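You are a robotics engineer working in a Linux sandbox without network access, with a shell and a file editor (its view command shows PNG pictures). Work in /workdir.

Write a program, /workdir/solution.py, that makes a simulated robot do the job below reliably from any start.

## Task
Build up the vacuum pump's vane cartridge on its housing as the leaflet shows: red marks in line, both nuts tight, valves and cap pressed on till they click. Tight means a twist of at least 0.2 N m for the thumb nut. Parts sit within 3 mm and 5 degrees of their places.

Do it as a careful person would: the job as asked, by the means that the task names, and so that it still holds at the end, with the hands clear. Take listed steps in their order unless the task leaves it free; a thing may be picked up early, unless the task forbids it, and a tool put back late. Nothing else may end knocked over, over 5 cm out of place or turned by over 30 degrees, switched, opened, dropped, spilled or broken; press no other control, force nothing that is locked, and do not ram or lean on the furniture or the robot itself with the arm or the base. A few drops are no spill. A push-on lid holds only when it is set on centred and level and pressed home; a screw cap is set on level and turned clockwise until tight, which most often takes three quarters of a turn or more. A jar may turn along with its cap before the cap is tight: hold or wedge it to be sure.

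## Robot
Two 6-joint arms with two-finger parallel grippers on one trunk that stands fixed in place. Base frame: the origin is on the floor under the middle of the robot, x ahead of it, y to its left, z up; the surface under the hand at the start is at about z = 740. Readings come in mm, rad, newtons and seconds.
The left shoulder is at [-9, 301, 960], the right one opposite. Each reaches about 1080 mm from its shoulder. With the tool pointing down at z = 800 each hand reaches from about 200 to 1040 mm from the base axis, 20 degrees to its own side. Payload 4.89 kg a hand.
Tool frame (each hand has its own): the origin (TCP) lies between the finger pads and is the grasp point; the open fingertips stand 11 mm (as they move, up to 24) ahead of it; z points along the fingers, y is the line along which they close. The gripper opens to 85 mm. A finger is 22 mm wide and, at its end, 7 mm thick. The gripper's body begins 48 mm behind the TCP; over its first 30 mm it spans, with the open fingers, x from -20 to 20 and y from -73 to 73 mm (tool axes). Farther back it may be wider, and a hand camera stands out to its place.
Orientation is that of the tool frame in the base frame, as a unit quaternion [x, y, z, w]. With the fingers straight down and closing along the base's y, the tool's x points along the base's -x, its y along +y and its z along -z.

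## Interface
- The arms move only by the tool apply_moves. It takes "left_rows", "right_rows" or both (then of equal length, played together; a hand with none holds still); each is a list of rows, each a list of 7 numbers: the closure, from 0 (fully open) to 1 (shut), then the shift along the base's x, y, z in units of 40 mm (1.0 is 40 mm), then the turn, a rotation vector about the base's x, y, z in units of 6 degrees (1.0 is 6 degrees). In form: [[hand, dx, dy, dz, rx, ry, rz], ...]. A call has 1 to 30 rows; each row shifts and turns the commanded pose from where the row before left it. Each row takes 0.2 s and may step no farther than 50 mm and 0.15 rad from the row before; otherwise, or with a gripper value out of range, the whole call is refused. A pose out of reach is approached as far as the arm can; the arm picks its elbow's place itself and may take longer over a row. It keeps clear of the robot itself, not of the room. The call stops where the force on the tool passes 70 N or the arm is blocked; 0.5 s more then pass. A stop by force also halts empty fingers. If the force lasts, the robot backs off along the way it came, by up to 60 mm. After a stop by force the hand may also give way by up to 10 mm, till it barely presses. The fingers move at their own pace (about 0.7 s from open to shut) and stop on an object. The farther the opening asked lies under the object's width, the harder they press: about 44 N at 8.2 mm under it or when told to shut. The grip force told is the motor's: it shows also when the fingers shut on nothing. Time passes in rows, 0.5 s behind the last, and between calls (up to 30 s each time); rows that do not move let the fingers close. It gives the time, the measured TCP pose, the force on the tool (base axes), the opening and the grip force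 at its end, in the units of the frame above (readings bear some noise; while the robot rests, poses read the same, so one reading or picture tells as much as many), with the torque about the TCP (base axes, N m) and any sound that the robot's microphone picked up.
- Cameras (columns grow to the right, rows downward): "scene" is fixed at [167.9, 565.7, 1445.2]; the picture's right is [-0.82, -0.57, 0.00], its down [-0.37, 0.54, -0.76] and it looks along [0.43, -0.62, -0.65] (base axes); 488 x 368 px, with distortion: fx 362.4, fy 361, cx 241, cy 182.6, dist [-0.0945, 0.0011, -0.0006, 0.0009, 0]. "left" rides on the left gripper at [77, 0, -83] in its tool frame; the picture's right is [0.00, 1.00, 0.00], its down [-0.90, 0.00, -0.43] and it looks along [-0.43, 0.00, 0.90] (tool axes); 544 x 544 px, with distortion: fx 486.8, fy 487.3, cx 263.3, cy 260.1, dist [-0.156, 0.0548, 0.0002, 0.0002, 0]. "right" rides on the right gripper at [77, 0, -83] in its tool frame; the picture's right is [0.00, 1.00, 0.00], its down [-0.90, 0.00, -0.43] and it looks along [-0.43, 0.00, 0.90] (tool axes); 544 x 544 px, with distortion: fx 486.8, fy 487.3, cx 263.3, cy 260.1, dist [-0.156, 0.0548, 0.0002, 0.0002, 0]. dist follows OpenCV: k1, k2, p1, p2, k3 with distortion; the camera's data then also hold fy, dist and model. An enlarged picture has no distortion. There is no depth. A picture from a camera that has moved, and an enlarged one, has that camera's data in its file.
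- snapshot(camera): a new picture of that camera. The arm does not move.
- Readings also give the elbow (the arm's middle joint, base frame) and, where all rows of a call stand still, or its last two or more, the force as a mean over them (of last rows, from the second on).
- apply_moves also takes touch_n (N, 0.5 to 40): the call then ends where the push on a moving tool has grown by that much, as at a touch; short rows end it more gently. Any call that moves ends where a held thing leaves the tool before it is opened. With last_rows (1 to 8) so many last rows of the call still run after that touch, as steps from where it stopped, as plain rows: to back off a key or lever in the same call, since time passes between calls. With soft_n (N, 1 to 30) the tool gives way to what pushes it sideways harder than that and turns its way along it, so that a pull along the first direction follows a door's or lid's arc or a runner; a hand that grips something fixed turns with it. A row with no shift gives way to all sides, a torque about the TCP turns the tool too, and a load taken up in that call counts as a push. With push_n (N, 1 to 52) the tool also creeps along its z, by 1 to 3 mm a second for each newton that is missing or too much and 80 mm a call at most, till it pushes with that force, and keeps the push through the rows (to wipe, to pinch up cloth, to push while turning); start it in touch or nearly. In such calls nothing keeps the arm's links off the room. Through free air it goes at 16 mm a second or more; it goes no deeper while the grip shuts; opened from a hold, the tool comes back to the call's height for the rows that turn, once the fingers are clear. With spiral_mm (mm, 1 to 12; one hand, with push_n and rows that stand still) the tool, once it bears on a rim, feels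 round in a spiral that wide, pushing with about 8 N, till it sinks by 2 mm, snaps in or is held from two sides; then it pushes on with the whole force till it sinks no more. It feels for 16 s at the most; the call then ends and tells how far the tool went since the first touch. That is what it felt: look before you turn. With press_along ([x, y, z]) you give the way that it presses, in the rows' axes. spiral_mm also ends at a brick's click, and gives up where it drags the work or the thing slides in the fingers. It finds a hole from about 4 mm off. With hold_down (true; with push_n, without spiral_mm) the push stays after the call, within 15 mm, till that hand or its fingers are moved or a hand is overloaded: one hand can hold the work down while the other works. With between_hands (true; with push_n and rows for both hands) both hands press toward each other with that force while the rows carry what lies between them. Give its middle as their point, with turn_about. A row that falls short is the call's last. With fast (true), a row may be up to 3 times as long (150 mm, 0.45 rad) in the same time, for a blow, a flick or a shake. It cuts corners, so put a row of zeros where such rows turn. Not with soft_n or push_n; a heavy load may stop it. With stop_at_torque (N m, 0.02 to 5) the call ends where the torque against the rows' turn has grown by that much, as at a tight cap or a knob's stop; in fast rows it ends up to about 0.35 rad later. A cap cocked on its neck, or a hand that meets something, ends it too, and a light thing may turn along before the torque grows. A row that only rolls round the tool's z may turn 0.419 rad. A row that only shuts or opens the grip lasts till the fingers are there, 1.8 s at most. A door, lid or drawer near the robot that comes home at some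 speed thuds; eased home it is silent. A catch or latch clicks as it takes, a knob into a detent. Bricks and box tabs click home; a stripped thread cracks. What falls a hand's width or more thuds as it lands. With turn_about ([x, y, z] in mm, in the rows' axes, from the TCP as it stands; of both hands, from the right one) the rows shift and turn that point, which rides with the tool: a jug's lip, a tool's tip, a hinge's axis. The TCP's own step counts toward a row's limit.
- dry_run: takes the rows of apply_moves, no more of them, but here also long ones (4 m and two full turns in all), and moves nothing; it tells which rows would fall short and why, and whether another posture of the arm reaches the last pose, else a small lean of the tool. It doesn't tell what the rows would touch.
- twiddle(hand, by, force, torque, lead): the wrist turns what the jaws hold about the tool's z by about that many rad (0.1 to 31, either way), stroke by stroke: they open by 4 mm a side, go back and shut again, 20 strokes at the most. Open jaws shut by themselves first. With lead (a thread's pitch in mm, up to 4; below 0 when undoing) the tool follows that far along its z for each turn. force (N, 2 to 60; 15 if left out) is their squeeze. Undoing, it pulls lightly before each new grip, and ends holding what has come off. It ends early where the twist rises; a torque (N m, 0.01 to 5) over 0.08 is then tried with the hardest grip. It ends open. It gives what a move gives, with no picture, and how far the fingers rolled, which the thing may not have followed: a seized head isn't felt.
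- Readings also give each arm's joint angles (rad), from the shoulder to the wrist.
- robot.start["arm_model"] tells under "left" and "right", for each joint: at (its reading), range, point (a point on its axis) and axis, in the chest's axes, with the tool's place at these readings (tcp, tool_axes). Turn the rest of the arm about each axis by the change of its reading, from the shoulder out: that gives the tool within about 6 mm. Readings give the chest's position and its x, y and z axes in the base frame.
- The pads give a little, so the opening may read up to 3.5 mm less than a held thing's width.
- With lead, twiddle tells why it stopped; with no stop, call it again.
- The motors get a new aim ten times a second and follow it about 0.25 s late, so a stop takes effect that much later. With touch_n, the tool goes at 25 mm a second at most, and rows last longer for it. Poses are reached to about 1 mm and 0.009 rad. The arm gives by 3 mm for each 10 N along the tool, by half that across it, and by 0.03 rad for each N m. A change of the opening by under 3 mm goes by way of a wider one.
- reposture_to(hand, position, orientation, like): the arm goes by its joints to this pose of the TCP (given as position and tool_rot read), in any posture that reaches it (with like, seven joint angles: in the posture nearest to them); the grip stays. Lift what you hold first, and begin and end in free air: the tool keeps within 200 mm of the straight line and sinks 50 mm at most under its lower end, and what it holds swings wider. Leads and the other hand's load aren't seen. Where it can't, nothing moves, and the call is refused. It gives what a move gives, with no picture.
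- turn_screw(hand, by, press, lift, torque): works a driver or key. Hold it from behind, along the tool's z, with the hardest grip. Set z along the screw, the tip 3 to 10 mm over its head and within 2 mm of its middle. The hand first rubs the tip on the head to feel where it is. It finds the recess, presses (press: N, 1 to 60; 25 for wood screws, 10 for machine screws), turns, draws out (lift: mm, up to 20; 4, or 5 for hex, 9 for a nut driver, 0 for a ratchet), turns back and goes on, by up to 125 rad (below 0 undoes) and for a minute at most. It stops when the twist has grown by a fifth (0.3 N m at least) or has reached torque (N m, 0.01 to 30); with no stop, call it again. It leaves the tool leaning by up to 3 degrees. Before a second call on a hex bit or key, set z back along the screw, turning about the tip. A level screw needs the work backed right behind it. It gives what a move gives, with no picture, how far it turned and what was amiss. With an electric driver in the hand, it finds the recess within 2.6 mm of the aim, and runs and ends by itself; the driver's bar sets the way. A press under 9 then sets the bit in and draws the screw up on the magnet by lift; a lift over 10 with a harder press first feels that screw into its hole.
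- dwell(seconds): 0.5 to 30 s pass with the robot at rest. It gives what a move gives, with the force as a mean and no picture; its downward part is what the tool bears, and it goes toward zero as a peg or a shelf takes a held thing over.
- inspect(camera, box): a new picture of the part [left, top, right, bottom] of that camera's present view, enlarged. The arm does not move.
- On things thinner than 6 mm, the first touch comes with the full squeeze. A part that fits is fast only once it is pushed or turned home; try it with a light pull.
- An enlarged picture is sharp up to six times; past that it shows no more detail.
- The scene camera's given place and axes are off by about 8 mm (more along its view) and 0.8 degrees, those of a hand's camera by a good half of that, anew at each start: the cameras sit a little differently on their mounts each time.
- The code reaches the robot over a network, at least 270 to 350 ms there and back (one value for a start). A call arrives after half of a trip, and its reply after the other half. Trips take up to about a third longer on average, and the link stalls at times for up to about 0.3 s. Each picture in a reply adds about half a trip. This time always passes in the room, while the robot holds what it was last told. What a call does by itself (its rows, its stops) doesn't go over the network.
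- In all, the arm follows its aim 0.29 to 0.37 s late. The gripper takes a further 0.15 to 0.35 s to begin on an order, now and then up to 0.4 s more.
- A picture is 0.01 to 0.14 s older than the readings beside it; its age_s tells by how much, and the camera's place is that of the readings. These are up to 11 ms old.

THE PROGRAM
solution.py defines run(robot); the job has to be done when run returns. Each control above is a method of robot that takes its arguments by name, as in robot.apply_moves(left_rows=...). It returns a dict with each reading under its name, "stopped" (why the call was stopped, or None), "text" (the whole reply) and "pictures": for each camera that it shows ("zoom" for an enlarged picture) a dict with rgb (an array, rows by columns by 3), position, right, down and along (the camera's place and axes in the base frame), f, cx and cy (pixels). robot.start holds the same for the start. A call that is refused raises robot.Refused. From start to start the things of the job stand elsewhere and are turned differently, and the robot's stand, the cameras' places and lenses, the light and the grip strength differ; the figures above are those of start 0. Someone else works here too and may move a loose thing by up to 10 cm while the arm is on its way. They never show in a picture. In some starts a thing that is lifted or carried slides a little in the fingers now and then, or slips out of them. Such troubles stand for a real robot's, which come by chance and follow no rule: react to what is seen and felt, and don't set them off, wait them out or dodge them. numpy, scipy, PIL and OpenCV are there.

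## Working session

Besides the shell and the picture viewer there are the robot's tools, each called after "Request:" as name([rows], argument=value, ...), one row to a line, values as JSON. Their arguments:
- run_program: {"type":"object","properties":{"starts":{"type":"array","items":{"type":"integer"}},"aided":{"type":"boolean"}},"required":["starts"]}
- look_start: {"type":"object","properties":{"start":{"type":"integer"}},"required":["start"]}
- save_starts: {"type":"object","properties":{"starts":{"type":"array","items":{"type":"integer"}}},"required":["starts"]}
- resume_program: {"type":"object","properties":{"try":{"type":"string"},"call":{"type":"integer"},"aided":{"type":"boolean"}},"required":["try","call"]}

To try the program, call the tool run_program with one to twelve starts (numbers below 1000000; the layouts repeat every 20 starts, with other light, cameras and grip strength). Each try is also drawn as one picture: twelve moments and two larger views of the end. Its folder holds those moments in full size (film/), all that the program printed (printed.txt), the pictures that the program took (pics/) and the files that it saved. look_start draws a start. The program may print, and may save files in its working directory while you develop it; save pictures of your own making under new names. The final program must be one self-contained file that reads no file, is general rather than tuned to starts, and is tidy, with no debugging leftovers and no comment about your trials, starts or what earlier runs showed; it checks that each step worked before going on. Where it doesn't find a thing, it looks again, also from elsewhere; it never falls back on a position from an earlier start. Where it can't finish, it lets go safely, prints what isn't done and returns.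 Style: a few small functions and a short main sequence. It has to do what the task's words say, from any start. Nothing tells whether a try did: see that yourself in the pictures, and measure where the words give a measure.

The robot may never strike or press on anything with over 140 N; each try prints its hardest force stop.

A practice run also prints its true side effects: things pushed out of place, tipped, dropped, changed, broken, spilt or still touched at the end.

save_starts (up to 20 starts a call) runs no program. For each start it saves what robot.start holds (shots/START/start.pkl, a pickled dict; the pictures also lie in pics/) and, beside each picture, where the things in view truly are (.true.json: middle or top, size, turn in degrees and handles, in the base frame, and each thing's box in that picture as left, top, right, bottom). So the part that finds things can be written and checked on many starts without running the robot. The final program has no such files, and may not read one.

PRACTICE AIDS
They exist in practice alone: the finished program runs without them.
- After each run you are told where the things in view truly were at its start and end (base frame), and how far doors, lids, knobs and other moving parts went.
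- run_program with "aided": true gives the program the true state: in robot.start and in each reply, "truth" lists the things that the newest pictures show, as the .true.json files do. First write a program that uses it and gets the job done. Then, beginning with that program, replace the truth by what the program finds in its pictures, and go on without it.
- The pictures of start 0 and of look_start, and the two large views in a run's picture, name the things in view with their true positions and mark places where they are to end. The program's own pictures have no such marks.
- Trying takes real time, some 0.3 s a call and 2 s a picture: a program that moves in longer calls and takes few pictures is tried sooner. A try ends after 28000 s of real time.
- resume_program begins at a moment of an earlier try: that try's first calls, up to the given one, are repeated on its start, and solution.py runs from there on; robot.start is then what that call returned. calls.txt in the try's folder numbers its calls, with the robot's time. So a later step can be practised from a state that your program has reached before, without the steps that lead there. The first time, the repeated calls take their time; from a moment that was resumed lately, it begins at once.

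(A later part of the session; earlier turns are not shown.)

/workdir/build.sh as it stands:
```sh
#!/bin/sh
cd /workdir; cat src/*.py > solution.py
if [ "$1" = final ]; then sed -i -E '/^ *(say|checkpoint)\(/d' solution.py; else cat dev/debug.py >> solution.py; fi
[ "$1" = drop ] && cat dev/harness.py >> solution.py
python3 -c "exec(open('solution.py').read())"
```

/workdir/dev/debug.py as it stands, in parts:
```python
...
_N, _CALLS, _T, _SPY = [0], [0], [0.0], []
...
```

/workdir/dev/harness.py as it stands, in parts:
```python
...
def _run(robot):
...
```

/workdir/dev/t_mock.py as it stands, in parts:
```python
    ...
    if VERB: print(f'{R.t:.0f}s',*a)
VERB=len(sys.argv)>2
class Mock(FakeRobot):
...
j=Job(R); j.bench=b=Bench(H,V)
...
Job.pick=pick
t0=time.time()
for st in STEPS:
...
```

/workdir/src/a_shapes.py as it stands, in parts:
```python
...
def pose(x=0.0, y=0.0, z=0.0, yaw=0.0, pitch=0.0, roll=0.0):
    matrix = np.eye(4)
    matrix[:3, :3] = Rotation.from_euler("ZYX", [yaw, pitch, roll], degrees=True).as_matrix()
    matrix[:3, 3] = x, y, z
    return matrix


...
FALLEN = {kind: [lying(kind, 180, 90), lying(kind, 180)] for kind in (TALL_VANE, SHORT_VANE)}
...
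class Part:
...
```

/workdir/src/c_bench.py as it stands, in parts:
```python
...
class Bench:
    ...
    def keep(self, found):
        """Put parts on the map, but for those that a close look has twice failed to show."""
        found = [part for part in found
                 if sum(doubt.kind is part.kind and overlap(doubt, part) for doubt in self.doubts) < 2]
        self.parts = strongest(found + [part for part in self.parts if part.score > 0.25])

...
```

```bash
cd /workdir && export OMP_NUM_THREADS=1 OPENBLAS_NUM_THREADS=1 && python3 - <<'E'
s=open('dev/t_mock.py').read()
head,tail=s.split("t0=time.time()")
head=head.replace("VERB=len(sys.argv)>2","VERB=True")
t=head+'''
exec(open('dev/harness.py').read())
_SPY.append(R); R.truth=None
class J2(Job):
    pass
_J=Job
def Job_(robot): return j
j.explore=lambda:None
import builtins
_oldJob=Job
class Meta(type):
    def __call__(c,*a): return j
    def __getattr__(c,n): return getattr(_oldJob,n)
    def __setattr__(c,n,v): setattr(_oldJob,n,v)
class Job(metaclass=Meta): pass
checkpoint=lambda j:None
TESTS=[0,1,2,3,8,11,13,15,17,18]
rng=np.random.default_rng(0)
def search(self,view,kind):
    ks=[kind,*FALLEN.get(kind,[])]; k=ks[-1]
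    b.keep([Part(k,b.floor@pose(rng.uniform(-150,150),rng.uniform(-330,-280),0,rng.uniform(0,360)),.8)])
_oldJob.search=search
_run(R)
'''
open('dev/t_mock_drop.py','w').write(t)
E
timeout 550 python3 dev/t_mock_drop.py 9 2>&1 | grep -E "TEST|RESULT|DROP|Error|File|plan|drag" | head -80
```

```text
0s == TEST tall stator
8s plan (48.0, 29.0, 11.0, 24.0) [597.91 -75.11 740.  ] 94.40658610756327 right plain direct
17s DROPPED tall stator 4 [613.32 -73.14 908.88]
28s plan (48.0, 29.0, 11.0, 24.0) [ 399.49 -101.09  740.  ] -75.2495313829699 right plain direct
33s RESULT tall stator OK 0 []
33s == TEST tall vane
37s plan (6.25, 1.95, 0.5, 23.6) [ 727.44 -205.51  752.  ] -89.90067911717215 right plain direct
46s DROPPED tall vane 6 [716.   -41.6  917.03]
56s plan (11.8, 1.95, 0.5, 12.5) [426.66  85.04 740.  ] -121.40799218002019 right turn (np.float64(0.0), np.float64(-120.0))
86s plan (6.25, 1.95, 0.5, 23.6) [596. -60. 740.] -109.99999999999997 right plain direct
90s RESULT tall vane OK 0 []
90s == TEST exhaust valve
94s plan (7, 7, 7, 12) [ 625.6  -164.43  740.  ] -0.0 right plain direct
102s DROPPED exhaust valve 3 [ 680.3  -103.71  911.4 ]
114s plan (7, 7, 7, 12) [ 426.79 -190.52  740.  ] -89.01413993874667 right plain (np.float64(-90.0), np.float64(-120.0))
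135s plan (7, 7, 7, 12) [596.  30. 740.] -89.99999999999999 right turn (np.float64(-90.0), np.float64(-120.0))
166s plan (6.0, 7, 0.5, 14) [596.  30. 740.] 90.00000000000001 right turn (np.float64(-90.0), np.float64(-120.0))
195s plan (7, 7, 7, 12) [596.  30. 740.] 29.999999999999996 right plain direct
199s RESULT exhaust valve OK 0 []
199s == TEST tall rotor
207s plan (17.7, 17.7, 17.7, 23.8) [567.04 283.77 740.  ] 155.01094573711256 left plain direct
216s DROPPED tall rotor 6 [649.8   92.79 916.13]
231s plan (11.9, 17.7, 0.5, 35.4) [ 387.68 -167.22  740.  ] 172.6759607147799 right plain (np.float64(-180.0), np.float64(-105.0))
259s plan (11.9, 17.7, 0.5, 35.4) [611. 120. 740.] 90.00000000000001 left turn (np.float64(-15.0), np.float64(-210.0))
296s plan (17.7, 17.7, 17.7, 23.8) [506. -45. 740.] 149.99999999999997 right plain direct
301s RESULT tall rotor OK 0 []
301s == TEST short vane
304s plan (6.25, 1.95, 0.5, 15.6) [677.89 -23.64 752.  ] 155.01225723434908 right plain (np.float64(-180.0), np.float64(-105.0))
334s plan (6.25, 1.95, 0.5, 15.6) [611. 120. 740.] -149.99999999999997 left plain direct
343s DROPPED short vane 6 [677.92  19.75 912.56]
356s plan (7.8, 1.95, 0.5, 12.5) [429.16  37.3  740.  ] 104.92603928967301 right turn (np.float64(-180.0), np.float64(-105.0))
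391s plan (6.25, 1.95, 0.5, 15.6) [611. 120. 740.] 29.999999999999996 left plain direct
395s RESULT short vane OK 0 []
395s == TEST thumb nut
403s plan (12.45, 12.45, 12.45, 15) [ 855.35 -364.84  740.  ] -0.0 right plain direct
413s DROPPED thumb nut 6 [ 755.86 -322.11  911.11]
422s plan (12.45, 12.45, 12.45, 15) [407.13   0.09 740.  ] -79.80491838763332 right turn (np.float64(195.0), np.float64(-120.0))
454s plan (7.5, 12.45, 0.5, 24.9) [ 596. -255.  740.] 90.00000000000001 right turn (np.float64(210.0), np.float64(-105.0))
487s plan (12.45, 12.45, 12.45, 15) [ 611. -270.  740.] -180.0 right plain direct
492s RESULT thumb nut OK 0 []
492s == TEST spacer collar
495s plan (8, 8, 8, 10) [ 473.3 -297.   740. ] -0.0 right plain direct
503s DROPPED spacer collar 4 [ 554.2  -205.67  907.38]
512s plan (5.0, 8, 0.5, 16) [419.53  52.72 740.  ] 142.98822416673002 right turn (np.float64(-135.0), np.float64(-195.0))
540s plan (8, 8, 8, 10) [521.  75. 740.] 40.000000000000014 right plain direct
545s RESULT spacer collar OK 0 []
545s == TEST shaft seal
548s plan (11, 11, 11, 8) [ 660.71 -185.07  740.  ] -0.0 right plain direct
557s DROPPED shaft seal 6 [716.   -60.   908.74]
568s plan (4.0, 11, 0.5, 22) [ 420.28 -204.25  740.  ] 144.16533945641388 right plain (np.float64(105.0), np.float64(-105.0))
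590s plan (4.0, 11, 0.5, 22) [ 611. -165.  740.] 90.00000000000001 right turn (np.float64(-90.0), np.float64(-285.0))
622s plan (11, 11, 11, 8) [431.  30. 740.] -140.0 right plain direct
626s RESULT shaft seal OK 0 []
626s == TEST bearing cap
631s plan (12.15, 12.15, 12.15, 12) [ 797.41 -171.89  740.  ] -0.0 right plain direct
640s DROPPED bearing cap 5 [730.86 -97.3  909.14]
655s plan (12.15, 12.15, 12.15, 12) [430.47 -55.75 740.  ] -113.74433425575012 right turn (np.float64(120.0), np.float64(-105.0))
687s plan (6.0, 12.15, 0.5, 24.3) [ 611. -180.  740.] 90.00000000000001 right turn (np.float64(240.0), np.float64(-255.0))
720s plan (12.15, 12.15, 12.15, 12) [ 461. -300.  740.] -180.0 right plain direct
725s RESULT bearing cap OK 0 []
725s == TEST dowel pin
729s plan (2.5, 2.5, 2.5, 84.0) [ 763.47 -223.45  752.4 ] -89.90067911717215 right plain direct
737s DROPPED dowel pin 3 [ 722.69 -109.78  980.25]
746s plan (42.0, 2.5, 0.5, 5.0) [414.58 -17.34 740.  ] 25.87298078733919 right turn direct
776s RESULT dowel pin OK? 0 []
```

```bash
cd /workdir && ./build.sh drop && wc -l solution.py && (nohup sh -c 'while true; do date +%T; free -m | sed -n 2p; sleep 120; done' > /tmp/mem.log 2>&1 &)
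```

```text
1824 solution.py
```

Request:
run_program(starts=[41,42,44,46,47,50,52,53,55,58,59], aided=true)

```text
start 41: the program ran to its end; ended at 1033 s after 463 calls; force stops 0; side effects: none; picture: runs/014_start41/film.png
truly, at the start (base frame, mm): shaft seal middle [511.0, 52.0, 744.0], turned -141.0 degrees; tall rotor middle [698.0, 191.0, 752.0], turned -34.0 degrees; tall stator middle [625.0, 95.0, 752.0], turned 154.0 degrees; tall vane middle [728.0, -206.0, 764.0], turned -90.0 degrees; tall vane middle [728.0, -242.0, 764.0], turned -90.0 degrees; short rotor middle [716.0, 271.0, 748.0], turned -143.0 degrees; short stator middle [600.0, 207.0, 748.0], turned 88.0 degrees; short vane middle [649.0, -221.0, 748.0], turned 38.0 degrees; short vane middle [711.0, -121.0, 760.0], turned 88.0 degrees; middle plate middle [746.0, 74.0, 745.0], turned 77.0 degrees; end cover middle [597.0, -81.0, 749.0], turned -57.0 degrees; dowel pin middle [764.0, -224.0, 794.0], turned -90.0 degrees; spacer collar middle [495.0, 147.0, 745.0], turned 174.0 degrees; dowel pin middle [764.0, -296.0, 794.0], turned -90.0 degrees; spacer collar middle [802.0, -131.0, 745.0], turned -57.0 degrees; thumb nut middle [585.0, -356.0, 747.0], turned -56.0 degrees
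truly, at the end (base frame, mm): shaft seal middle [511.0, 52.0, 744.0], turned -141.0 degrees; tall rotor middle [704.0, 102.0, 752.0], turned -49.0 degrees; tall stator middle [625.0, 96.0, 752.0], turned 154.0 degrees; tall vane middle [739.0, -151.0, 742.0], turned -89.0 degrees; tall vane middle [728.0, -242.0, 764.0], turned -90.0 degrees; short rotor middle [716.0, 271.0, 748.0], turned -143.0 degrees; short stator middle [600.0, 207.0, 748.0], turned 88.0 degrees; short vane middle [649.0, -221.0, 748.0], turned 38.0 degrees; short vane middle [711.0, -121.0, 760.0], turned 88.0 degrees; middle plate middle [746.0, 74.0, 745.0], turned 77.0 degrees; end cover middle [597.0, -81.0, 749.0], turned -57.0 degrees; dowel pin middle [764.0, -224.0, 794.0], turned -90.0 degrees; spacer collar middle [495.0, 147.0, 745.0], turned 174.0 degrees; dowel pin middle [764.0, -296.0, 794.0], turned -90.0 degrees; spacer collar middle [802.0, -131.0, 745.0], turned -57.0 degrees; thumb nut middle [585.0, -356.0, 747.0], turned -56.0 degrees
008s search tall vane [((6.25, 1.95, 0.5, 23.6), array([ 728., -242.,  752.]), 0.9)] [v220] T:[([739.0, -151.0, 742.0], 90), ([728.0, -242.0, 764.0], 0)]
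c453 1008s search tall vane [((6.25, 1.95, 0.5, 23.6), array([ 728., -242.,  752.]), 0.9)] [v221] T:[([739.0, -151.0, 742.0], 90), ([728.0, -242.0, 764.0], 0)]
c454 1008s search tall vane [((6.25, 1.95, 0.5, 23.6), array([ 728., -242.,  752.]), 0.9)] [v222] T:[([739.0, -151.0, 742.0], 90), ([728.0, -242.0, 764.0], 0)]
c455 1008s search tall vane [((6.25, 1.95, 0.5, 23.6), array([ 728., -242.,  752.]), 0.9)] [v223] T:[([739.0, -151.0, 742.0], 90), ([728.0, -242.0, 764.0], 0)]
c456 1008s search tall vane [((6.25, 1.95, 0.5, 23.6), array([ 728., -242.,  752.]), 0.9)] [v224] T:[([739.0, -151.0, 742.0], 90), ([728.0, -242.0, 764.0], 0)]
c458 1021s search tall vane [((6.25, 1.95, 0.5, 23.6), array([ 728., -242.,  752.]), 0.9)] [v225] T:[([739.0, -151.0, 742.0], 90), ([728.0, -242.0, 764.0], 0)]
c459 1021s search tall vane [((6.25, 1.95, 0.5, 23.6), array([ 728., -242.,  752.]), 0.9)] [v226] T:[([739.0, -151.0, 742.0], 90), ([728.0, -242.0, 764.0], 0)]
c460 1021s search tall vane [((6.25, 1.95, 0.5, 23.6), array([ 728., -242.,  752.]), 0.9)] [v227] T:[([739.0, -151.0, 742.0], 90), ([728.0, -242.0, 764.0], 0)]
c462 1028s RESULT tall vane NOTFOUND 465 [([739.0, -151.0, 742.0], 90), ([728.0, -242.0, 764.0], 0)] 
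c463 1033s cpu 368.56 
............................................................................................................................................................................................................................................................................................................................................................................................................................................................................................................................................................................................................................................................................................................................................................................................................................................................................................................................................................................................................................................................................................................................................

start 42: the program ran to its end; ended at 1064 s after 326 calls; force stops 0; side effects: none; picture: runs/014_start42/film.png
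truly, at the start (base frame, mm): shaft seal middle [635.0, -330.0, 744.0], turned -177.0 degrees; tall rotor middle [634.0, -138.0, 752.0], turned 124.0 degrees; tall stator middle [454.0, 95.0, 752.0], turned -83.0 degrees; tall vane middle [728.0, -206.0, 764.0], turned -90.0 degrees; tall vane middle [728.0, -242.0, 764.0], turned -90.0 degrees; short rotor middle [855.0, 257.0, 748.0], turned -50.0 degrees; short stator middle [740.0, 84.0, 748.0], turned -91.0 degrees; short vane middle [653.0, 64.0, 748.0], turned 81.0 degrees; short vane middle [605.0, -23.0, 748.0], turned -131.0 degrees; middle plate middle [629.0, 232.0, 745.0], turned 0.0 degrees; end cover middle [469.0, -216.0, 749.0], turned -52.0 degrees; dowel pin middle [764.0, -224.0, 794.0], turned -90.0 degrees; spacer collar middle [639.0, 77.0, 745.0], turned -7.0 degrees; dowel pin middle [764.0, -296.0, 794.0], turned -90.0 degrees; spacer collar middle [575.0, -174.0, 745.0], turned 142.0 degrees; thumb nut middle [426.0, -22.0, 747.0], turned 149.0 degrees
truly, at the end (base frame, mm): shaft seal middle [635.0, -330.0, 744.0], turned -177.0 degrees; tall rotor middle [634.0, -138.0, 752.0], turned 124.0 degrees; tall stator middle [454.0, 95.0, 752.0], turned -83.0 degrees; tall vane middle [728.0, -206.0, 764.0], turned -90.0 degrees; tall vane middle [728.0, -242.0, 764.0], turned -90.0 degrees; short rotor middle [855.0, 257.0, 748.0], turned -50.0 degrees; short stator middle [740.0, 84.0, 748.0], turned -91.0 degrees; short vane middle [653.0, 64.0, 748.0], turned 81.0 degrees; middle plate middle [629.0, 232.0, 745.0], turned 0.0 degrees; end cover middle [469.0, -216.0, 749.0], turned -52.0 degrees; dowel pin middle [769.0, -162.0, 742.0], turned -102.0 degrees; spacer collar middle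 [639.0, 77.0, 745.0], turned -7.0 degrees; dowel pin middle [734.0, -167.0, 754.0], turned 137.0 degrees; spacer collar middle [575.0, -174.0, 745.0], turned 142.0 degrees; exhaust valve middle [914.0, -311.0, 746.0], turned -161.0 degrees; thumb nut middle [677.0, -401.0, 747.0], turned 143.0 degrees
c305 972s search dowel pin [] [v131] T:[([769.0, -162.0, 742.0], 90), ([734.0, -167.0, 754.0], 106)]
c306 972s search dowel pin [] [v132] T:[([769.0, -162.0, 742.0], 90), ([734.0, -167.0, 754.0], 106)]
c308 995s search dowel pin [] [v133] T:[([769.0, -162.0, 742.0], 90), ([734.0, -167.0, 754.0], 106)]
c309 995s search dowel pin [] [v134] T:[([769.0, -162.0, 742.0], 90), ([734.0, -167.0, 754.0], 106)]
c310 995s search dowel pin [] [v135] T:[([769.0, -162.0, 742.0], 90), ([734.0, -167.0, 754.0], 106)]
c311 995s search dowel pin [] [v136] T:[([769.0, -162.0, 742.0], 90), ([734.0, -167.0, 754.0], 106)]
c312 995s search dowel pin [] [v137] T:[([769.0, -162.0, 742.0], 90), ([734.0, -167.0, 754.0], 106)]
c313 995s search dowel pin [((2.5, 2.5, 2.5, 84.0), array([713., -45., 841.]), 0.6), ((42.0, 2.5, 0.5, 5.0), array([ 713., -119.,  751.]), 0.58)] [v138] T:[([769.0, -162.0, 742.0], 90), ([734.0, -167.0, 754.0], 106)]
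c316 1034s plan (2.5, 2.5, 2.5, 84.0) [712.81 -45.5  841.46] -0.00 right plain direct 
c318 1040s look dowel pin 84.00 right [712.81 -45.5  841.46] [-3.84  1.79  0.  ] 0.19 [v139]
the dowel pin is not where it seemed to be
c323 1050s plan (42.0, 2.5, 0.5, 5.0) [ 712.64 -119.48  751.46] -0.16 right None None 
there is no room to take the dowel pin
c325 1060s RESULT dowel pin TIMEOUT 432 [([769.0, -162.0, 742.0], 90), ([734.0, -167.0, 754.0], 106)] 
c326 1064s cpu 653.39 
............................................................................................................................................................................................................................................................................................................................................................................................................................................................................................................................................................................................................................................................................................................................................................................................................................................................................................................................................................................................................................................................................................................................................

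start 44: the program ran to its end; ended at 972 s after 421 calls; force stops 0; side effects: none; picture: runs/014_start44/film.png
truly, at the start (base frame, mm): shaft seal middle [606.0, -104.0, 744.0], turned -81.0 degrees; tall rotor middle [726.0, 73.0, 752.0], turned -25.0 degrees; tall stator middle [972.0, 263.0, 752.0], turned 142.0 degrees; tall vane middle [828.0, -206.0, 764.0], turned -90.0 degrees; tall vane middle [828.0, -242.0, 764.0], turned -90.0 degrees; short rotor middle [772.0, 167.0, 748.0], turned -142.0 degrees; short stator middle [578.0, 75.0, 748.0], turned -176.0 degrees; short vane middle [765.0, -126.0, 748.0], turned 140.0 degrees; short vane middle [667.0, -4.0, 748.0], turned -62.0 degrees; middle plate middle [769.0, -201.0, 745.0], turned 87.0 degrees; end cover middle [533.0, -332.0, 749.0], turned -126.0 degrees; dowel pin middle [864.0, -224.0, 794.0], turned -90.0 degrees; spacer collar middle [756.0, -355.0, 745.0], turned 11.0 degrees; dowel pin middle [864.0, -296.0, 794.0], turned -90.0 degrees; spacer collar middle [781.0, -458.0, 745.0], turned -30.0 degrees; thumb nut middle [898.0, -180.0, 747.0], turned 150.0 degrees
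truly, at the end (base frame, mm): shaft seal middle [606.0, -104.0, 744.0], turned -81.0 degrees; tall rotor middle [726.0, 73.0, 752.0], turned -25.0 degrees; tall stator middle [972.0, 263.0, 752.0], turned 142.0 degrees; short rotor middle [781.0, 119.0, 748.0], turned -130.0 degrees; short stator middle [578.0, 75.0, 748.0], turned -176.0 degrees; short vane middle [591.0, -194.0, 742.0], turned 173.0 degrees; middle plate middle [703.0, 136.0, 745.0], turned -129.0 degrees; end cover middle [533.0, -332.0, 749.0], turned -126.0 degrees; spacer collar middle [756.0, -355.0, 745.0], turned 11.0 degrees; dowel pin middle [864.0, -296.0, 794.0], turned -90.0 degrees; spacer collar middle [693.0, -271.0, 745.0], turned -3.0 degrees; exhaust valve middle [675.0, -211.0, 746.0], turned 84.0 degrees; exhaust valve middle [692.0, -72.0, 746.0], turned -146.0 degrees; spreader disc middle [676.0, 400.0, 745.0], turned -90.0 degrees
 745.0], 0)] 
c387 892s == step 0 shaft seal 
c387 892s == TEST spacer collar 
c390 904s plan (8, 8, 8, 10) [ 780.58 -457.62  739.73] -0.00 right plain (np.float64(240.0), np.float64(-135.0)) 
c392 913s look spacer collar 10 right [ 780.58 -457.62  739.73] [ 0.88 -0.33  0.  ] 0.85 [v119]
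c395 918s gripped 15.40 room 5.78 grip [ 0.72  0.   27.59] 12 29 slip [ 0.23 -0.05  0.39] 
c397 923s in hand 15.40 [-0.03  0.06 -0.29] [-0.12 -0.09  0.09] 0.75 [ 1.16  0.09 10.13] [-0.01  1.31  0.01] 0.46  [v120]
c399 929s lowered -0.20 
c403 936s plan (8, 8, 8, 10) [ 680.83 -299.56  739.73] 39.95 right plain direct 
c405 940s look spacer collar 10 right [ 680.83 -299.56  739.73] [0.18 0.28 0.  ] 0.79 [v121]
c408 945s gripped 14.80 room 6.00 grip [ 0.    0.   26.18] 0 29 slip [-0.    0.25 -0.61] 
c409 949s   ! apply_moves  [('heard', 'thud')] 
c409 949s DROPPED spacer collar 5 [ 758.2 -143.3  907.5] 
c413 955s search spacer collar [((8, 8, 8, 10), array([ 692., -271.,  740.]), 0.61), ((8, 8, 8, 10), array([ 755., -355.,  740.]), 0.56)] [v122] T:[([756.0, -355.0, 745.0], 0), ([693.0, -271.0, 745.0], 0)]
c416 960s plan (8, 8, 8, 10) [ 692.72 -270.85  739.73] -0.00 right plain direct 
c418 966s look spacer collar 10 right [ 692.72 -270.85  739.73] [ 0.06 -0.09  0.  ] 0.79 [v123]
c420 968s RESULT spacer collar OK 75 [([756.0, -355.0, 745.0], 0), ([693.0, -271.0, 745.0], 0)] 
c421 972s cpu 288.03 
............................................................................................................................................................................................................................................................................................................................................................................................................................................................................................................................................................................................................................................................................................................................................................................................................................................................................................................................................................................................................................................................................................................................................

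start 46: the program ran to its end; ended at 1048 s after 376 calls; force stops 0; side effects: none; picture: runs/014_start46/film.png
truly, at the start (base frame, mm): shaft seal middle [662.0, -268.0, 744.0], turned 11.0 degrees; tall rotor middle [806.0, 231.0, 752.0], turned -76.0 degrees; tall stator middle [498.0, 202.0, 752.0], turned 66.0 degrees; tall vane middle [728.0, -206.0, 764.0], turned -90.0 degrees; tall vane middle [728.0, -242.0, 764.0], turned -90.0 degrees; short rotor middle [623.0, -5.0, 748.0], turned 110.0 degrees; short stator middle [736.0, 308.0, 748.0], turned 8.0 degrees; short vane middle [792.0, -10.0, 748.0], turned 79.0 degrees; short vane middle [556.0, -74.0, 748.0], turned -109.0 degrees; middle plate middle [637.0, 153.0, 745.0], turned 121.0 degrees; end cover middle [502.0, 47.0, 749.0], turned -162.0 degrees; dowel pin middle [764.0, -224.0, 794.0], turned -90.0 degrees; spacer collar middle [583.0, -246.0, 745.0], turned -106.0 degrees; dowel pin middle [764.0, -296.0, 794.0], turned -90.0 degrees; spacer collar middle [582.0, -154.0, 745.0], turned 104.0 degrees; thumb nut middle [605.0, -287.0, 747.0], turned 95.0 degrees
truly, at the end (base frame, mm): shaft seal middle [669.0, -236.0, 744.0], turned 35.0 degrees; tall rotor middle [806.0, 231.0, 752.0], turned -76.0 degrees; tall stator middle [558.0, 169.0, 752.0], turned 66.0 degrees; tall vane middle [728.0, -206.0, 764.0], turned -90.0 degrees; tall vane middle [800.0, -245.0, 742.0], turned 84.0 degrees; short rotor middle [623.0, -5.0, 748.0], turned 110.0 degrees; short stator middle [736.0, 308.0, 748.0], turned 8.0 degrees; short vane middle [574.0, -212.0, 742.0], turned -164.0 degrees; middle plate middle [638.0, 153.0, 745.0], turned 120.0 degrees;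 end cover middle [502.0, 47.0, 749.0], turned -162.0 degrees; dowel pin middle [684.0, -247.0, 752.0], turned -89.0 degrees; spacer collar middle [583.0, -246.0, 745.0], turned -106.0 degrees; dowel pin middle [764.0, -295.0, 794.0], turned -96.0 degrees; spacer collar middle [582.0, -154.0, 745.0], turned 104.0 degrees; thumb nut middle [605.0, -287.0, 747.0], turned 95.0 degrees; exhaust valve middle [624.0, -219.0, 746.0], turned 136.0 degrees
], 2)]
c365 979s search dowel pin [((2.5, 2.5, 2.5, 84.0), array([ 764., -295.,  752.]), 0.5)] [v111] T:[([684.0, -247.0, 752.0], 104), ([764.0, -295.0, 794.0], 2)]
c366 979s search dowel pin [((2.5, 2.5, 2.5, 84.0), array([ 764., -295.,  752.]), 0.5)] [v112] T:[([684.0, -247.0, 752.0], 104), ([764.0, -295.0, 794.0], 2)]
c367 979s search dowel pin [((2.5, 2.5, 2.5, 84.0), array([ 764., -295.,  752.]), 0.5)] [v113] T:[([684.0, -247.0, 752.0], 104), ([764.0, -295.0, 794.0], 2)]
c368 979s search dowel pin [((2.5, 2.5, 2.5, 84.0), array([ 764., -295.,  752.]), 0.5)] [v114] T:[([684.0, -247.0, 752.0], 104), ([764.0, -295.0, 794.0], 2)]
c369 979s search dowel pin [((2.5, 2.5, 2.5, 84.0), array([ 764., -295.,  752.]), 0.5)] [v115] T:[([684.0, -247.0, 752.0], 104), ([764.0, -295.0, 794.0], 2)]
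c370 979s search dowel pin [((2.5, 2.5, 2.5, 84.0), array([ 764., -295.,  752.]), 0.5)] [v116] T:[([684.0, -247.0, 752.0], 104), ([764.0, -295.0, 794.0], 2)]
c372 1018s search dowel pin [((2.5, 2.5, 2.5, 84.0), array([ 764., -295.,  752.]), 0.5)] [v117] T:[([684.0, -247.0, 752.0], 104), ([764.0, -295.0, 794.0], 2)]
c373 1018s search dowel pin [((2.5, 2.5, 2.5, 84.0), array([ 764., -295.,  752.]), 0.5)] [v118] T:[([684.0, -247.0, 752.0], 104), ([764.0, -295.0, 794.0], 2)]
c375 1043s RESULT dowel pin NOTFOUND 565 [([684.0, -247.0, 752.0], 104), ([764.0, -295.0, 794.0], 2)] 
c376 1048s cpu 481.06 
............................................................................................................................................................................................................................................................................................................................................................................................................................................................................................................................................................................................................................................................................................................................................................................................................................................................................................................................................................................................................................................................................................................................................

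start 47: the program ran to its end; ended at 957 s after 357 calls; force stops 0; side effects: none; picture: runs/014_start47/film.png
truly, at the start (base frame, mm): shaft seal middle [494.0, -38.0, 744.0], turned 122.0 degrees; tall rotor middle [475.0, -147.0, 752.0], turned -75.0 degrees; tall stator middle [602.0, -171.0, 752.0], turned -133.0 degrees; tall vane middle [728.0, -306.0, 764.0], turned -90.0 degrees; tall vane middle [728.0, -342.0, 764.0], turned -90.0 degrees; short rotor middle [843.0, 100.0, 748.0], turned 99.0 degrees; short stator middle [668.0, 6.0, 748.0], turned -108.0 degrees; short vane middle [489.0, -295.0, 748.0], turned 12.0 degrees; short vane middle [813.0, -292.0, 748.0], turned 158.0 degrees; middle plate middle [683.0, 158.0, 745.0], turned 48.0 degrees; end cover middle [465.0, -368.0, 749.0], turned 174.0 degrees; dowel pin middle [764.0, -324.0, 794.0], turned -90.0 degrees; spacer collar middle [786.0, -452.0, 745.0], turned 35.0 degrees; dowel pin middle [764.0, -396.0, 794.0], turned -90.0 degrees; spacer collar middle [754.0, -84.0, 745.0], turned 149.0 degrees; thumb nut middle [729.0, -585.0, 747.0], turned 169.0 degrees
truly, at the end (base frame, mm): shaft seal middle [494.0, -38.0, 744.0], turned 122.0 degrees; tall rotor middle [475.0, -147.0, 752.0], turned -75.0 degrees; tall stator middle [429.0, 78.0, 752.0], turned -140.0 degrees; tall vane middle [728.0, -241.0, 746.0], turned 68.0 degrees; tall vane middle [728.0, -342.0, 764.0], turned -90.0 degrees; short rotor middle [843.0, 100.0, 748.0], turned 99.0 degrees; short stator middle [668.0, 6.0, 748.0], turned -108.0 degrees; short vane middle [489.0, -295.0, 748.0], turned 12.0 degrees; middle plate middle [681.0, 160.0, 745.0], turned 51.0 degrees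; end cover middle [465.0, -368.0, 749.0], turned 174.0 degrees; dowel pin middle [691.0, -265.0, 742.0], turned -77.0 degrees; spacer collar middle [786.0, -452.0, 745.0], turned 35.0 degrees; dowel pin middle [764.0, -396.0, 794.0], turned -90.0 degrees; spacer collar middle [754.0, -84.0, 745.0], turned 149.0 degrees; thumb nut middle [729.0, -585.0, 747.0], turned 169.0 degrees; exhaust valve middle [807.0, -132.0, 746.0], turned 154.0 degrees
-265.0, 742.0], 90), ([764.0, -396.0, 794.0], 0)]
c343 887s search dowel pin [((2.5, 2.5, 2.5, 84.0), array([ 764., -395.,  752.]), 0.5)] [v139] T:[([691.0, -265.0, 742.0], 90), ([764.0, -396.0, 794.0], 0)]
c344 887s search dowel pin [((2.5, 2.5, 2.5, 84.0), array([ 764., -395.,  752.]), 0.5)] [v140] T:[([691.0, -265.0, 742.0], 90), ([764.0, -396.0, 794.0], 0)]
c346 910s search dowel pin [((2.5, 2.5, 2.5, 84.0), array([ 764., -395.,  752.]), 0.5)] [v141] T:[([691.0, -265.0, 742.0], 90), ([764.0, -396.0, 794.0], 0)]
c347 910s search dowel pin [((2.5, 2.5, 2.5, 84.0), array([ 764., -395.,  752.]), 0.5)] [v142] T:[([691.0, -265.0, 742.0], 90), ([764.0, -396.0, 794.0], 0)]
c348 910s search dowel pin [((2.5, 2.5, 2.5, 84.0), array([ 764., -395.,  752.]), 0.5)] [v143] T:[([691.0, -265.0, 742.0], 90), ([764.0, -396.0, 794.0], 0)]
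c349 910s search dowel pin [((2.5, 2.5, 2.5, 84.0), array([ 711., -168.,  842.]), 0.57), ((2.5, 2.5, 2.5, 84.0), array([ 764., -395.,  752.]), 0.5)] [v144] T:[([691.0, -265.0, 742.0], 90), ([764.0, -396.0, 794.0], 0)]
c352 948s plan (2.5, 2.5, 2.5, 84.0) [ 710.64 -168.43  841.93] -0.00 right plain direct 
c354 951s look dowel pin 84.00 right [ 710.64 -168.43  841.93] [2.32 3.05 0.  ] 0.22 [v145]
the dowel pin is not where it seemed to be
c356 953s RESULT dowel pin TIMEOUT 567 [([691.0, -265.0, 742.0], 90), ([764.0, -396.0, 794.0], 0)] 
c357 957s cpu 508.66 
............................................................................................................................................................................................................................................................................................................................................................................................................................................................................................................................................................................................................................................................................................................................................................................................................................................................................................................................................................................................................................................................................................................................................

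start 50: the program ran to its end; ended at 990 s after 376 calls; force stops 0; side effects: none; picture: runs/014_start50/film.png
truly, at the start (base frame, mm): shaft seal middle [527.0, -207.0, 744.0], turned -173.0 degrees; tall rotor middle [693.0, 107.0, 752.0], turned 15.0 degrees; tall stator middle [850.0, 227.0, 752.0], turned 177.0 degrees; tall vane middle [728.0, -206.0, 764.0], turned -90.0 degrees; tall vane middle [728.0, -242.0, 764.0], turned -90.0 degrees; short rotor middle [697.0, 300.0, 748.0], turned 7.0 degrees; short stator middle [515.0, 78.0, 748.0], turned -117.0 degrees; short vane middle [583.0, -329.0, 748.0], turned -94.0 degrees; short vane middle [524.0, -299.0, 748.0], turned 67.0 degrees; middle plate middle [785.0, 57.0, 745.0], turned -104.0 degrees; end cover middle [545.0, -105.0, 749.0], turned 65.0 degrees; dowel pin middle [764.0, -224.0, 794.0], turned -90.0 degrees; spacer collar middle [553.0, -354.0, 745.0], turned 164.0 degrees; dowel pin middle [764.0, -296.0, 794.0], turned -90.0 degrees; spacer collar middle [662.0, -71.0, 745.0], turned 145.0 degrees; thumb nut middle [786.0, -52.0, 747.0], turned -35.0 degrees
truly, at the end (base frame, mm): shaft seal middle [527.0, -207.0, 744.0], turned -173.0 degrees; tall rotor middle [700.0, 55.0, 752.0], turned 31.0 degrees; tall stator middle [850.0, 227.0, 752.0], turned 177.0 degrees; tall vane middle [717.0, -166.0, 742.0], turned -177.0 degrees; tall vane middle [728.0, -242.0, 764.0], turned -90.0 degrees; short rotor middle [693.0, 253.0, 748.0], turned 1.0 degrees; short stator middle [515.0, 78.0, 748.0], turned -117.0 degrees; short vane middle [583.0, -329.0, 748.0], turned -94.0 degrees; short vane middle [524.0, -299.0, 748.0], turned 67.0 degrees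; middle plate middle [785.0, 57.0, 745.0], turned -104.0 degrees; end cover middle [545.0, -105.0, 749.0], turned 65.0 degrees; dowel pin middle [786.0, -169.0, 742.0], turned -152.0 degrees; spacer collar middle [592.0, -277.0, 745.0], turned 167.0 degrees; dowel pin middle [764.0, -296.0, 794.0], turned -90.0 degrees; spacer collar middle [662.0, -71.0, 745.0], turned 145.0 degrees; thumb nut middle [786.0, -52.0, 747.0], turned -35.0 degrees
-296.0, 794.0], 0)]
c365 916s search dowel pin [((2.5, 2.5, 2.5, 84.0), array([ 764., -296.,  752.]), 1.0)] [v150] T:[([786.0, -169.0, 742.0], 90), ([764.0, -296.0, 794.0], 0)]
c366 916s search dowel pin [((2.5, 2.5, 2.5, 84.0), array([ 764., -296.,  752.]), 1.0)] [v151] T:[([786.0, -169.0, 742.0], 90), ([764.0, -296.0, 794.0], 0)]
c367 916s search dowel pin [((2.5, 2.5, 2.5, 84.0), array([ 764., -296.,  752.]), 1.0)] [v152] T:[([786.0, -169.0, 742.0], 90), ([764.0, -296.0, 794.0], 0)]
c368 916s search dowel pin [((2.5, 2.5, 2.5, 84.0), array([ 764., -296.,  752.]), 1.0)] [v153] T:[([786.0, -169.0, 742.0], 90), ([764.0, -296.0, 794.0], 0)]
c370 956s search dowel pin [((2.5, 2.5, 2.5, 84.0), array([ 764., -296.,  752.]), 1.0)] [v154] T:[([786.0, -169.0, 742.0], 90), ([764.0, -296.0, 794.0], 0)]
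c371 956s search dowel pin [((2.5, 2.5, 2.5, 84.0), array([ 764., -296.,  752.]), 1.0)] [v155] T:[([786.0, -169.0, 742.0], 90), ([764.0, -296.0, 794.0], 0)]
c372 956s search dowel pin [((2.5, 2.5, 2.5, 84.0), array([ 764., -296.,  752.]), 1.0)] [v156] T:[([786.0, -169.0, 742.0], 90), ([764.0, -296.0, 794.0], 0)]
c373 956s search dowel pin [((2.5, 2.5, 2.5, 84.0), array([ 764., -296.,  752.]), 1.0)] [v157] T:[([786.0, -169.0, 742.0], 90), ([764.0, -296.0, 794.0], 0)]
c375 986s RESULT dowel pin NOTFOUND 438 [([786.0, -169.0, 742.0], 90), ([764.0, -296.0, 794.0], 0)] 
c376 990s cpu 506.73 
............................................................................................................................................................................................................................................................................................................................................................................................................................................................................................................................................................................................................................................................................................................................................................................................................................................................................................................................................................................................................................................................................................................................................

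start 52: the program ran to its end; ended at 1003 s after 432 calls; force stops 0; side effects: none; picture: runs/014_start52/film.png
truly, at the start (base frame, mm): shaft seal middle [835.0, 160.0, 744.0], turned -50.0 degrees; tall rotor middle [512.0, 6.0, 752.0], turned 94.0 degrees; tall stator middle [690.0, -124.0, 752.0], turned -85.0 degrees; tall vane middle [828.0, -206.0, 764.0], turned -90.0 degrees; tall vane middle [828.0, -242.0, 764.0], turned -90.0 degrees; short rotor middle [695.0, 106.0, 748.0], turned -3.0 degrees; short stator middle [650.0, 262.0, 748.0], turned -102.0 degrees; short vane middle [614.0, -256.0, 748.0], turned -157.0 degrees; short vane middle [943.0, -333.0, 748.0], turned 56.0 degrees; middle plate middle [924.0, 240.0, 745.0], turned 125.0 degrees; end cover middle [528.0, -96.0, 749.0], turned 179.0 degrees; dowel pin middle [864.0, -224.0, 794.0], turned -90.0 degrees; spacer collar middle [609.0, -197.0, 745.0], turned -145.0 degrees; dowel pin middle [864.0, -296.0, 794.0], turned -90.0 degrees; spacer collar middle [622.0, -274.0, 745.0], turned 69.0 degrees; thumb nut middle [687.0, -362.0, 747.0], turned 101.0 degrees
truly, at the end (base frame, mm): shaft seal middle [835.0, 160.0, 744.0], turned -50.0 degrees; tall rotor middle [512.0, 6.0, 752.0], turned 94.0 degrees; tall stator middle [702.0, -91.0, 752.0], turned -48.0 degrees; tall vane middle [750.0, -248.0, 746.0], turned 17.0 degrees; tall vane middle [682.0, -274.0, 742.0], turned 59.0 degrees; short rotor middle [713.0, 79.0, 748.0], turned -14.0 degrees; short stator middle [650.0, 262.0, 748.0], turned -102.0 degrees; short vane middle [614.0, -256.0, 748.0], turned -157.0 degrees; short vane middle [943.0, -333.0, 748.0], turned 56.0 degrees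; middle plate middle [924.0, 240.0, 745.0], turned 125.0 degrees; end cover middle [528.0, -96.0, 749.0], turned 179.0 degrees; dowel pin middle [821.0, -148.0, 751.0], turned 174.0 degrees; spacer collar middle [609.0, -197.0, 745.0], turned -145.0 degrees; spacer collar middle [622.0, -274.0, 745.0], turned 69.0 degrees; thumb nut middle [687.0, -362.0, 747.0], turned 101.0 degrees; exhaust valve middle [788.0, -258.0, 746.0], turned -165.0 degrees
98] T:[([750.0, -248.0, 746.0], 90), ([682.0, -274.0, 742.0], 90)]
c415 957s search tall vane [((6.25, 1.95, 0.5, 23.6), array([ 748., -245.,  740.]), 0.65)] [v199] T:[([750.0, -248.0, 746.0], 90), ([682.0, -274.0, 742.0], 90)]
c417 964s search tall vane [((6.25, 1.95, 0.5, 23.6), array([ 748., -245.,  740.]), 0.65)] [v200] T:[([750.0, -248.0, 746.0], 90), ([682.0, -274.0, 742.0], 90)]
c419 971s search tall vane [((6.25, 1.95, 0.5, 23.6), array([ 748., -245.,  740.]), 0.65)] [v201] T:[([750.0, -248.0, 746.0], 90), ([682.0, -274.0, 742.0], 90)]
c420 971s search tall vane [((6.25, 1.95, 0.5, 23.6), array([ 748., -245.,  740.]), 0.65)] [v202] T:[([750.0, -248.0, 746.0], 90), ([682.0, -274.0, 742.0], 90)]
c421 971s search tall vane [((6.25, 1.95, 0.5, 23.6), array([ 748., -245.,  740.]), 0.65)] [v203] T:[([750.0, -248.0, 746.0], 90), ([682.0, -274.0, 742.0], 90)]
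c423 978s search tall vane [((6.25, 1.95, 0.5, 23.6), array([ 748., -245.,  740.]), 0.65), ((11.8, 1.95, 0.5, 12.5), array([798., 478., 740.]), 0.54)] [v204] T:[([750.0, -248.0, 746.0], 90), ([682.0, -274.0, 742.0], 90)]
c427 989s plan (6.25, 1.95, 0.5, 23.6) [ 750.27 -248.15  739.85] 106.09 right plain direct 
c429 996s look tall vane 23.60 right [ 750.27 -248.15  739.85] [-0.57  1.29  0.  ] 0.65 [v205]
c431 998s RESULT tall vane OK 326 [([750.0, -248.0, 746.0], 90), ([682.0, -274.0, 742.0], 90)] 
c432 1002s cpu 437.20 
............................................................................................................................................................................................................................................................................................................................................................................................................................................................................................................................................................................................................................................................................................................................................................................................................................................................................................................................................................................................................................................................................................................................................

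start 53: the program ran to its end; ended at 908 s after 311 calls; force stops 0; side effects: none; picture: runs/014_start53/film.png
truly, at the start (base frame, mm): shaft seal middle [583.0, -128.0, 744.0], turned 73.0 degrees; tall rotor middle [558.0, 255.0, 752.0], turned 13.0 degrees; tall stator middle [503.0, -17.0, 752.0], turned 5.0 degrees; tall vane middle [728.0, -206.0, 764.0], turned -90.0 degrees; tall vane middle [728.0, -242.0, 764.0], turned -90.0 degrees; short rotor middle [675.0, 295.0, 748.0], turned 104.0 degrees; short stator middle [653.0, 126.0, 748.0], turned -65.0 degrees; short vane middle [701.0, 14.0, 748.0], turned 171.0 degrees; short vane middle [499.0, -404.0, 748.0], turned 157.0 degrees; middle plate middle [779.0, 86.0, 745.0], turned 172.0 degrees; end cover middle [555.0, -211.0, 749.0], turned 92.0 degrees; dowel pin middle [764.0, -224.0, 794.0], turned -90.0 degrees; spacer collar middle [789.0, -21.0, 745.0], turned -177.0 degrees; dowel pin middle [764.0, -296.0, 794.0], turned -90.0 degrees; spacer collar middle [773.0, -125.0, 745.0], turned 77.0 degrees; thumb nut middle [687.0, -344.0, 747.0], turned 7.0 degrees
truly, at the end (base frame, mm): shaft seal middle [630.0, -57.0, 744.0], turned 60.0 degrees; tall rotor middle [558.0, 255.0, 752.0], turned 13.0 degrees; tall stator middle [503.0, -17.0, 752.0], turned 5.0 degrees; tall vane middle [717.0, -173.0, 745.0], turned -87.0 degrees; tall vane middle [728.0, -242.0, 764.0], turned -90.0 degrees; short rotor middle [688.0, 211.0, 748.0], turned 131.0 degrees; short stator middle [653.0, 126.0, 748.0], turned -65.0 degrees; short vane middle [499.0, -404.0, 748.0], turned 157.0 degrees; middle plate middle [779.0, 86.0, 745.0], turned 172.0 degrees; end cover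 middle [555.0, -211.0, 749.0], turned 92.0 degrees; dowel pin middle [741.0, -144.0, 750.0], turned 164.0 degrees; spacer collar middle [789.0, -21.0, 745.0], turned -177.0 degrees; spacer collar middle [773.0, -125.0, 745.0], turned 77.0 degrees; thumb nut middle [687.0, -344.0, 747.0], turned 7.0 degrees; exhaust valve middle [534.0, -131.0, 746.0], turned 152.0 degrees; thumb nut middle [643.0, -372.0, 747.0], turned -12.0 degrees
ray([ 728., -242.,  752.]), 0.9)] [v116] T:[([717.0, -173.0, 745.0], 75), ([728.0, -242.0, 764.0], 0)]
c291 857s search tall vane [((6.25, 1.95, 0.5, 23.6), array([ 728., -242.,  752.]), 0.9)] [v117] T:[([717.0, -173.0, 745.0], 75), ([728.0, -242.0, 764.0], 0)]
c293 864s search tall vane [((6.25, 1.95, 0.5, 23.6), array([ 728., -242.,  752.]), 0.9), ((6.25, 1.95, 0.5, 23.6), array([ 710., -171.,  740.]), 0.45)] [v118] T:[([717.0, -173.0, 745.0], 75), ([728.0, -242.0, 764.0], 0)]
c296 872s plan (6.25, 1.95, 0.5, 23.6) [ 710.38 -171.45  739.91] 106.89 right plain direct 
c298 878s look tall vane 23.60 right [ 710.38 -171.45  739.91] [-3.19 -3.21  0.  ] 0.28 [v119]
the tall vane is not where it seemed to be
c302 886s search tall vane [((6.25, 1.95, 0.5, 23.6), array([ 728., -242.,  752.]), 0.9)] [v120] T:[([717.0, -173.0, 745.0], 75), ([728.0, -242.0, 764.0], 0)]
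c303 886s search tall vane [((6.25, 1.95, 0.5, 23.6), array([ 728., -242.,  752.]), 0.9), ((6.25, 1.95, 0.5, 23.6), array([ 716., -171.,  740.]), 0.46)] [v121] T:[([717.0, -173.0, 745.0], 75), ([728.0, -242.0, 764.0], 0)]
c306 894s plan (6.25, 1.95, 0.5, 23.6) [ 727.57 -241.79  751.91] -90.00 right plain direct 
c308 901s look tall vane 23.60 right [ 727.57 -241.79  751.91] [ 0.09 -0.02  0.  ] 0.78 [v122]
c310 904s RESULT tall vane OK 182 [([717.0, -173.0, 745.0], 75), ([728.0, -242.0, 764.0], 0)] 
c311 908s cpu 478.94 
............................................................................................................................................................................................................................................................................................................................................................................................................................................................................................................................................................................................................................................................................................................................................................................................................................................................................................................................................................................................................................................................................................................................................

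start 55: the program ran to its end; ended at 1304 s after 490 calls; force stops 0; side effects: none; picture: runs/014_start55/film.png
truly, at the start (base frame, mm): shaft seal middle [765.0, 15.0, 744.0], turned -20.0 degrees; tall rotor middle [614.0, 44.0, 752.0], turned 30.0 degrees; tall stator middle [696.0, 305.0, 752.0], turned 106.0 degrees; tall vane middle [828.0, -206.0, 764.0], turned -90.0 degrees; tall vane middle [828.0, -242.0, 764.0], turned -90.0 degrees; short rotor middle [516.0, 121.0, 748.0], turned 133.0 degrees; short stator middle [741.0, 175.0, 748.0], turned -38.0 degrees; short vane middle [762.0, -41.0, 748.0], turned -95.0 degrees; short vane middle [902.0, -367.0, 748.0], turned -77.0 degrees; middle plate middle [858.0, 61.0, 745.0], turned -78.0 degrees; end cover middle [646.0, -59.0, 749.0], turned -162.0 degrees; dowel pin middle [864.0, -224.0, 794.0], turned -90.0 degrees; spacer collar middle [958.0, -324.0, 745.0], turned 30.0 degrees; dowel pin middle [864.0, -296.0, 794.0], turned -90.0 degrees; spacer collar middle [724.0, -213.0, 745.0], turned 174.0 degrees; thumb nut middle [784.0, -371.0, 747.0], turned -28.0 degrees
truly, at the end (base frame, mm): shaft seal middle [765.0, 15.0, 744.0], turned -20.0 degrees; tall rotor middle [614.0, 44.0, 752.0], turned 30.0 degrees; tall stator middle [696.0, 305.0, 752.0], turned 106.0 degrees; tall vane middle [911.0, -151.0, 742.0], turned -6.0 degrees; tall vane middle [828.0, -242.0, 764.0], turned -90.0 degrees; short rotor middle [503.0, 165.0, 748.0], turned 125.0 degrees; short stator middle [741.0, 175.0, 748.0], turned -38.0 degrees; short vane middle [588.0, -153.0, 742.0], turned -83.0 degrees; short vane middle [854.0, -364.0, 748.0], turned -77.0 degrees;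 middle plate middle [858.0, 61.0, 745.0], turned -78.0 degrees; end cover middle [646.0, -59.0, 749.0], turned -162.0 degrees; dowel pin middle [836.0, -145.0, 750.0], turned 142.0 degrees; spacer collar middle [958.0, -324.0, 745.0], turned 30.0 degrees; dowel pin middle [864.0, -296.0, 794.0], turned -90.0 degrees; spacer collar middle [724.0, -213.0, 745.0], turned 174.0 degrees; thumb nut middle [784.0, -371.0, 747.0], turned -28.0 degrees
4.0], 0)]
c478 1256s search dowel pin [((2.5, 2.5, 2.5, 84.0), array([ 863., -297.,  752.]), 0.5)] [v174] T:[([836.0, -145.0, 750.0], 79), ([864.0, -296.0, 794.0], 0)]
c479 1256s search dowel pin [((2.5, 2.5, 2.5, 84.0), array([ 863., -297.,  752.]), 0.5)] [v175] T:[([836.0, -145.0, 750.0], 79), ([864.0, -296.0, 794.0], 0)]
c481 1274s search dowel pin [((2.5, 2.5, 2.5, 84.0), array([ 863., -297.,  752.]), 0.5)] [v176] T:[([836.0, -145.0, 750.0], 79), ([864.0, -296.0, 794.0], 0)]
c482 1274s search dowel pin [((2.5, 2.5, 2.5, 84.0), array([ 863., -297.,  752.]), 0.5)] [v177] T:[([836.0, -145.0, 750.0], 79), ([864.0, -296.0, 794.0], 0)]
c483 1274s search dowel pin [((2.5, 2.5, 2.5, 84.0), array([ 863., -297.,  752.]), 0.5)] [v178] T:[([836.0, -145.0, 750.0], 79), ([864.0, -296.0, 794.0], 0)]
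c484 1274s search dowel pin [((2.5, 2.5, 2.5, 84.0), array([ 863., -297.,  752.]), 0.5)] [v179] T:[([836.0, -145.0, 750.0], 79), ([864.0, -296.0, 794.0], 0)]
c486 1282s search dowel pin [((2.5, 2.5, 2.5, 84.0), array([ 863., -297.,  752.]), 0.5)] [v180] T:[([836.0, -145.0, 750.0], 79), ([864.0, -296.0, 794.0], 0)]
c487 1282s search dowel pin [((2.5, 2.5, 2.5, 84.0), array([ 863., -297.,  752.]), 0.5)] [v181] T:[([836.0, -145.0, 750.0], 79), ([864.0, -296.0, 794.0], 0)]
c489 1299s RESULT dowel pin NOTFOUND 484 [([836.0, -145.0, 750.0], 79), ([864.0, -296.0, 794.0], 0)] 
c490 1304s cpu 552.57 
............................................................................................................................................................................................................................................................................................................................................................................................................................................................................................................................................................................................................................................................................................................................................................................................................................................................................................................................................................................................................................................................................................................................................

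start 58: the program ran to its end; ended at 1107 s after 364 calls; force stops 0; side effects: none; picture: runs/014_start58/film.png
truly, at the start (base frame, mm): shaft seal middle [578.0, -449.0, 744.0], turned 147.0 degrees; tall rotor middle [683.0, 130.0, 752.0], turned 30.0 degrees; tall stator middle [750.0, 41.0, 752.0], turned 171.0 degrees; tall vane middle [728.0, -256.0, 764.0], turned -90.0 degrees; tall vane middle [728.0, -292.0, 764.0], turned -90.0 degrees; short rotor middle [555.0, 134.0, 748.0], turned 113.0 degrees; short stator middle [483.0, -75.0, 748.0], turned -99.0 degrees; short vane middle [517.0, -194.0, 748.0], turned 174.0 degrees; short vane middle [682.0, -119.0, 760.0], turned -63.0 degrees; middle plate middle [786.0, 277.0, 745.0], turned 7.0 degrees; end cover middle [384.0, -22.0, 749.0], turned 91.0 degrees; dowel pin middle [764.0, -274.0, 794.0], turned -90.0 degrees; spacer collar middle [569.0, -266.0, 745.0], turned 137.0 degrees; dowel pin middle [764.0, -346.0, 794.0], turned -90.0 degrees; spacer collar middle [780.0, -183.0, 745.0], turned -118.0 degrees; thumb nut middle [424.0, -231.0, 747.0], turned 51.0 degrees
truly, at the end (base frame, mm): shaft seal middle [578.0, -449.0, 744.0], turned 147.0 degrees; tall rotor middle [683.0, 130.0, 752.0], turned 30.0 degrees; tall stator middle [750.0, 41.0, 752.0], turned 171.0 degrees; tall vane middle [728.0, -256.0, 764.0], turned -90.0 degrees; tall vane middle [727.0, -292.0, 764.0], turned -90.0 degrees; short rotor middle [555.0, 134.0, 748.0], turned 113.0 degrees; short stator middle [483.0, -75.0, 748.0], turned -99.0 degrees; short vane middle [517.0, -194.0, 748.0], turned 174.0 degrees; short vane middle [682.0, -119.0, 760.0], turned -63.0 degrees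; middle plate middle [786.0, 277.0, 745.0], turned 7.0 degrees; end cover middle [384.0, -22.0, 749.0], turned 91.0 degrees; dowel pin middle [623.0, -312.0, 742.0], turned -85.0 degrees; spacer collar middle [569.0, -266.0, 745.0], turned 137.0 degrees; dowel pin middle [800.0, -329.0, 742.0], turned -10.0 degrees; spacer collar middle [780.0, -183.0, 745.0], turned -118.0 degrees; thumb nut middle [424.0, -231.0, 747.0], turned 51.0 degrees
:[([623.0, -312.0, 742.0], 90), ([800.0, -329.0, 742.0], 90)]
c347 1048s search dowel pin [] [v197] T:[([623.0, -312.0, 742.0], 90), ([800.0, -329.0, 742.0], 90)]
c348 1048s search dowel pin [] [v198] T:[([623.0, -312.0, 742.0], 90), ([800.0, -329.0, 742.0], 90)]
c349 1048s search dowel pin [] [v199] T:[([623.0, -312.0, 742.0], 90), ([800.0, -329.0, 742.0], 90)]
c351 1055s search dowel pin [] [v200] T:[([623.0, -312.0, 742.0], 90), ([800.0, -329.0, 742.0], 90)]
c352 1055s search dowel pin [] [v201] T:[([623.0, -312.0, 742.0], 90), ([800.0, -329.0, 742.0], 90)]
c353 1055s search dowel pin [] [v202] T:[([623.0, -312.0, 742.0], 90), ([800.0, -329.0, 742.0], 90)]
c355 1062s search dowel pin [] [v203] T:[([623.0, -312.0, 742.0], 90), ([800.0, -329.0, 742.0], 90)]
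c356 1062s search dowel pin [] [v204] T:[([623.0, -312.0, 742.0], 90), ([800.0, -329.0, 742.0], 90)]
c357 1062s search dowel pin [] [v205] T:[([623.0, -312.0, 742.0], 90), ([800.0, -329.0, 742.0], 90)]
c358 1062s search dowel pin [] [v206] T:[([623.0, -312.0, 742.0], 90), ([800.0, -329.0, 742.0], 90)]
c360 1085s search dowel pin [] [v207] T:[([623.0, -312.0, 742.0], 90), ([800.0, -329.0, 742.0], 90)]
c361 1085s search dowel pin [] [v208] T:[([623.0, -312.0, 742.0], 90), ([800.0, -329.0, 742.0], 90)]
c363 1102s RESULT dowel pin MISSING 614 [([623.0, -312.0, 742.0], 90), ([800.0, -329.0, 742.0], 90)] 
c364 1107s cpu 659.97 
............................................................................................................................................................................................................................................................................................................................................................................................................................................................................................................................................................................................................................................................................................................................................................................................................................................................................................................................................................................................................................................................................................................................................

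start 59: the program ran to its end; ended at 905 s after 308 calls; force stops 0; side effects: none; picture: runs/014_start59/film.png
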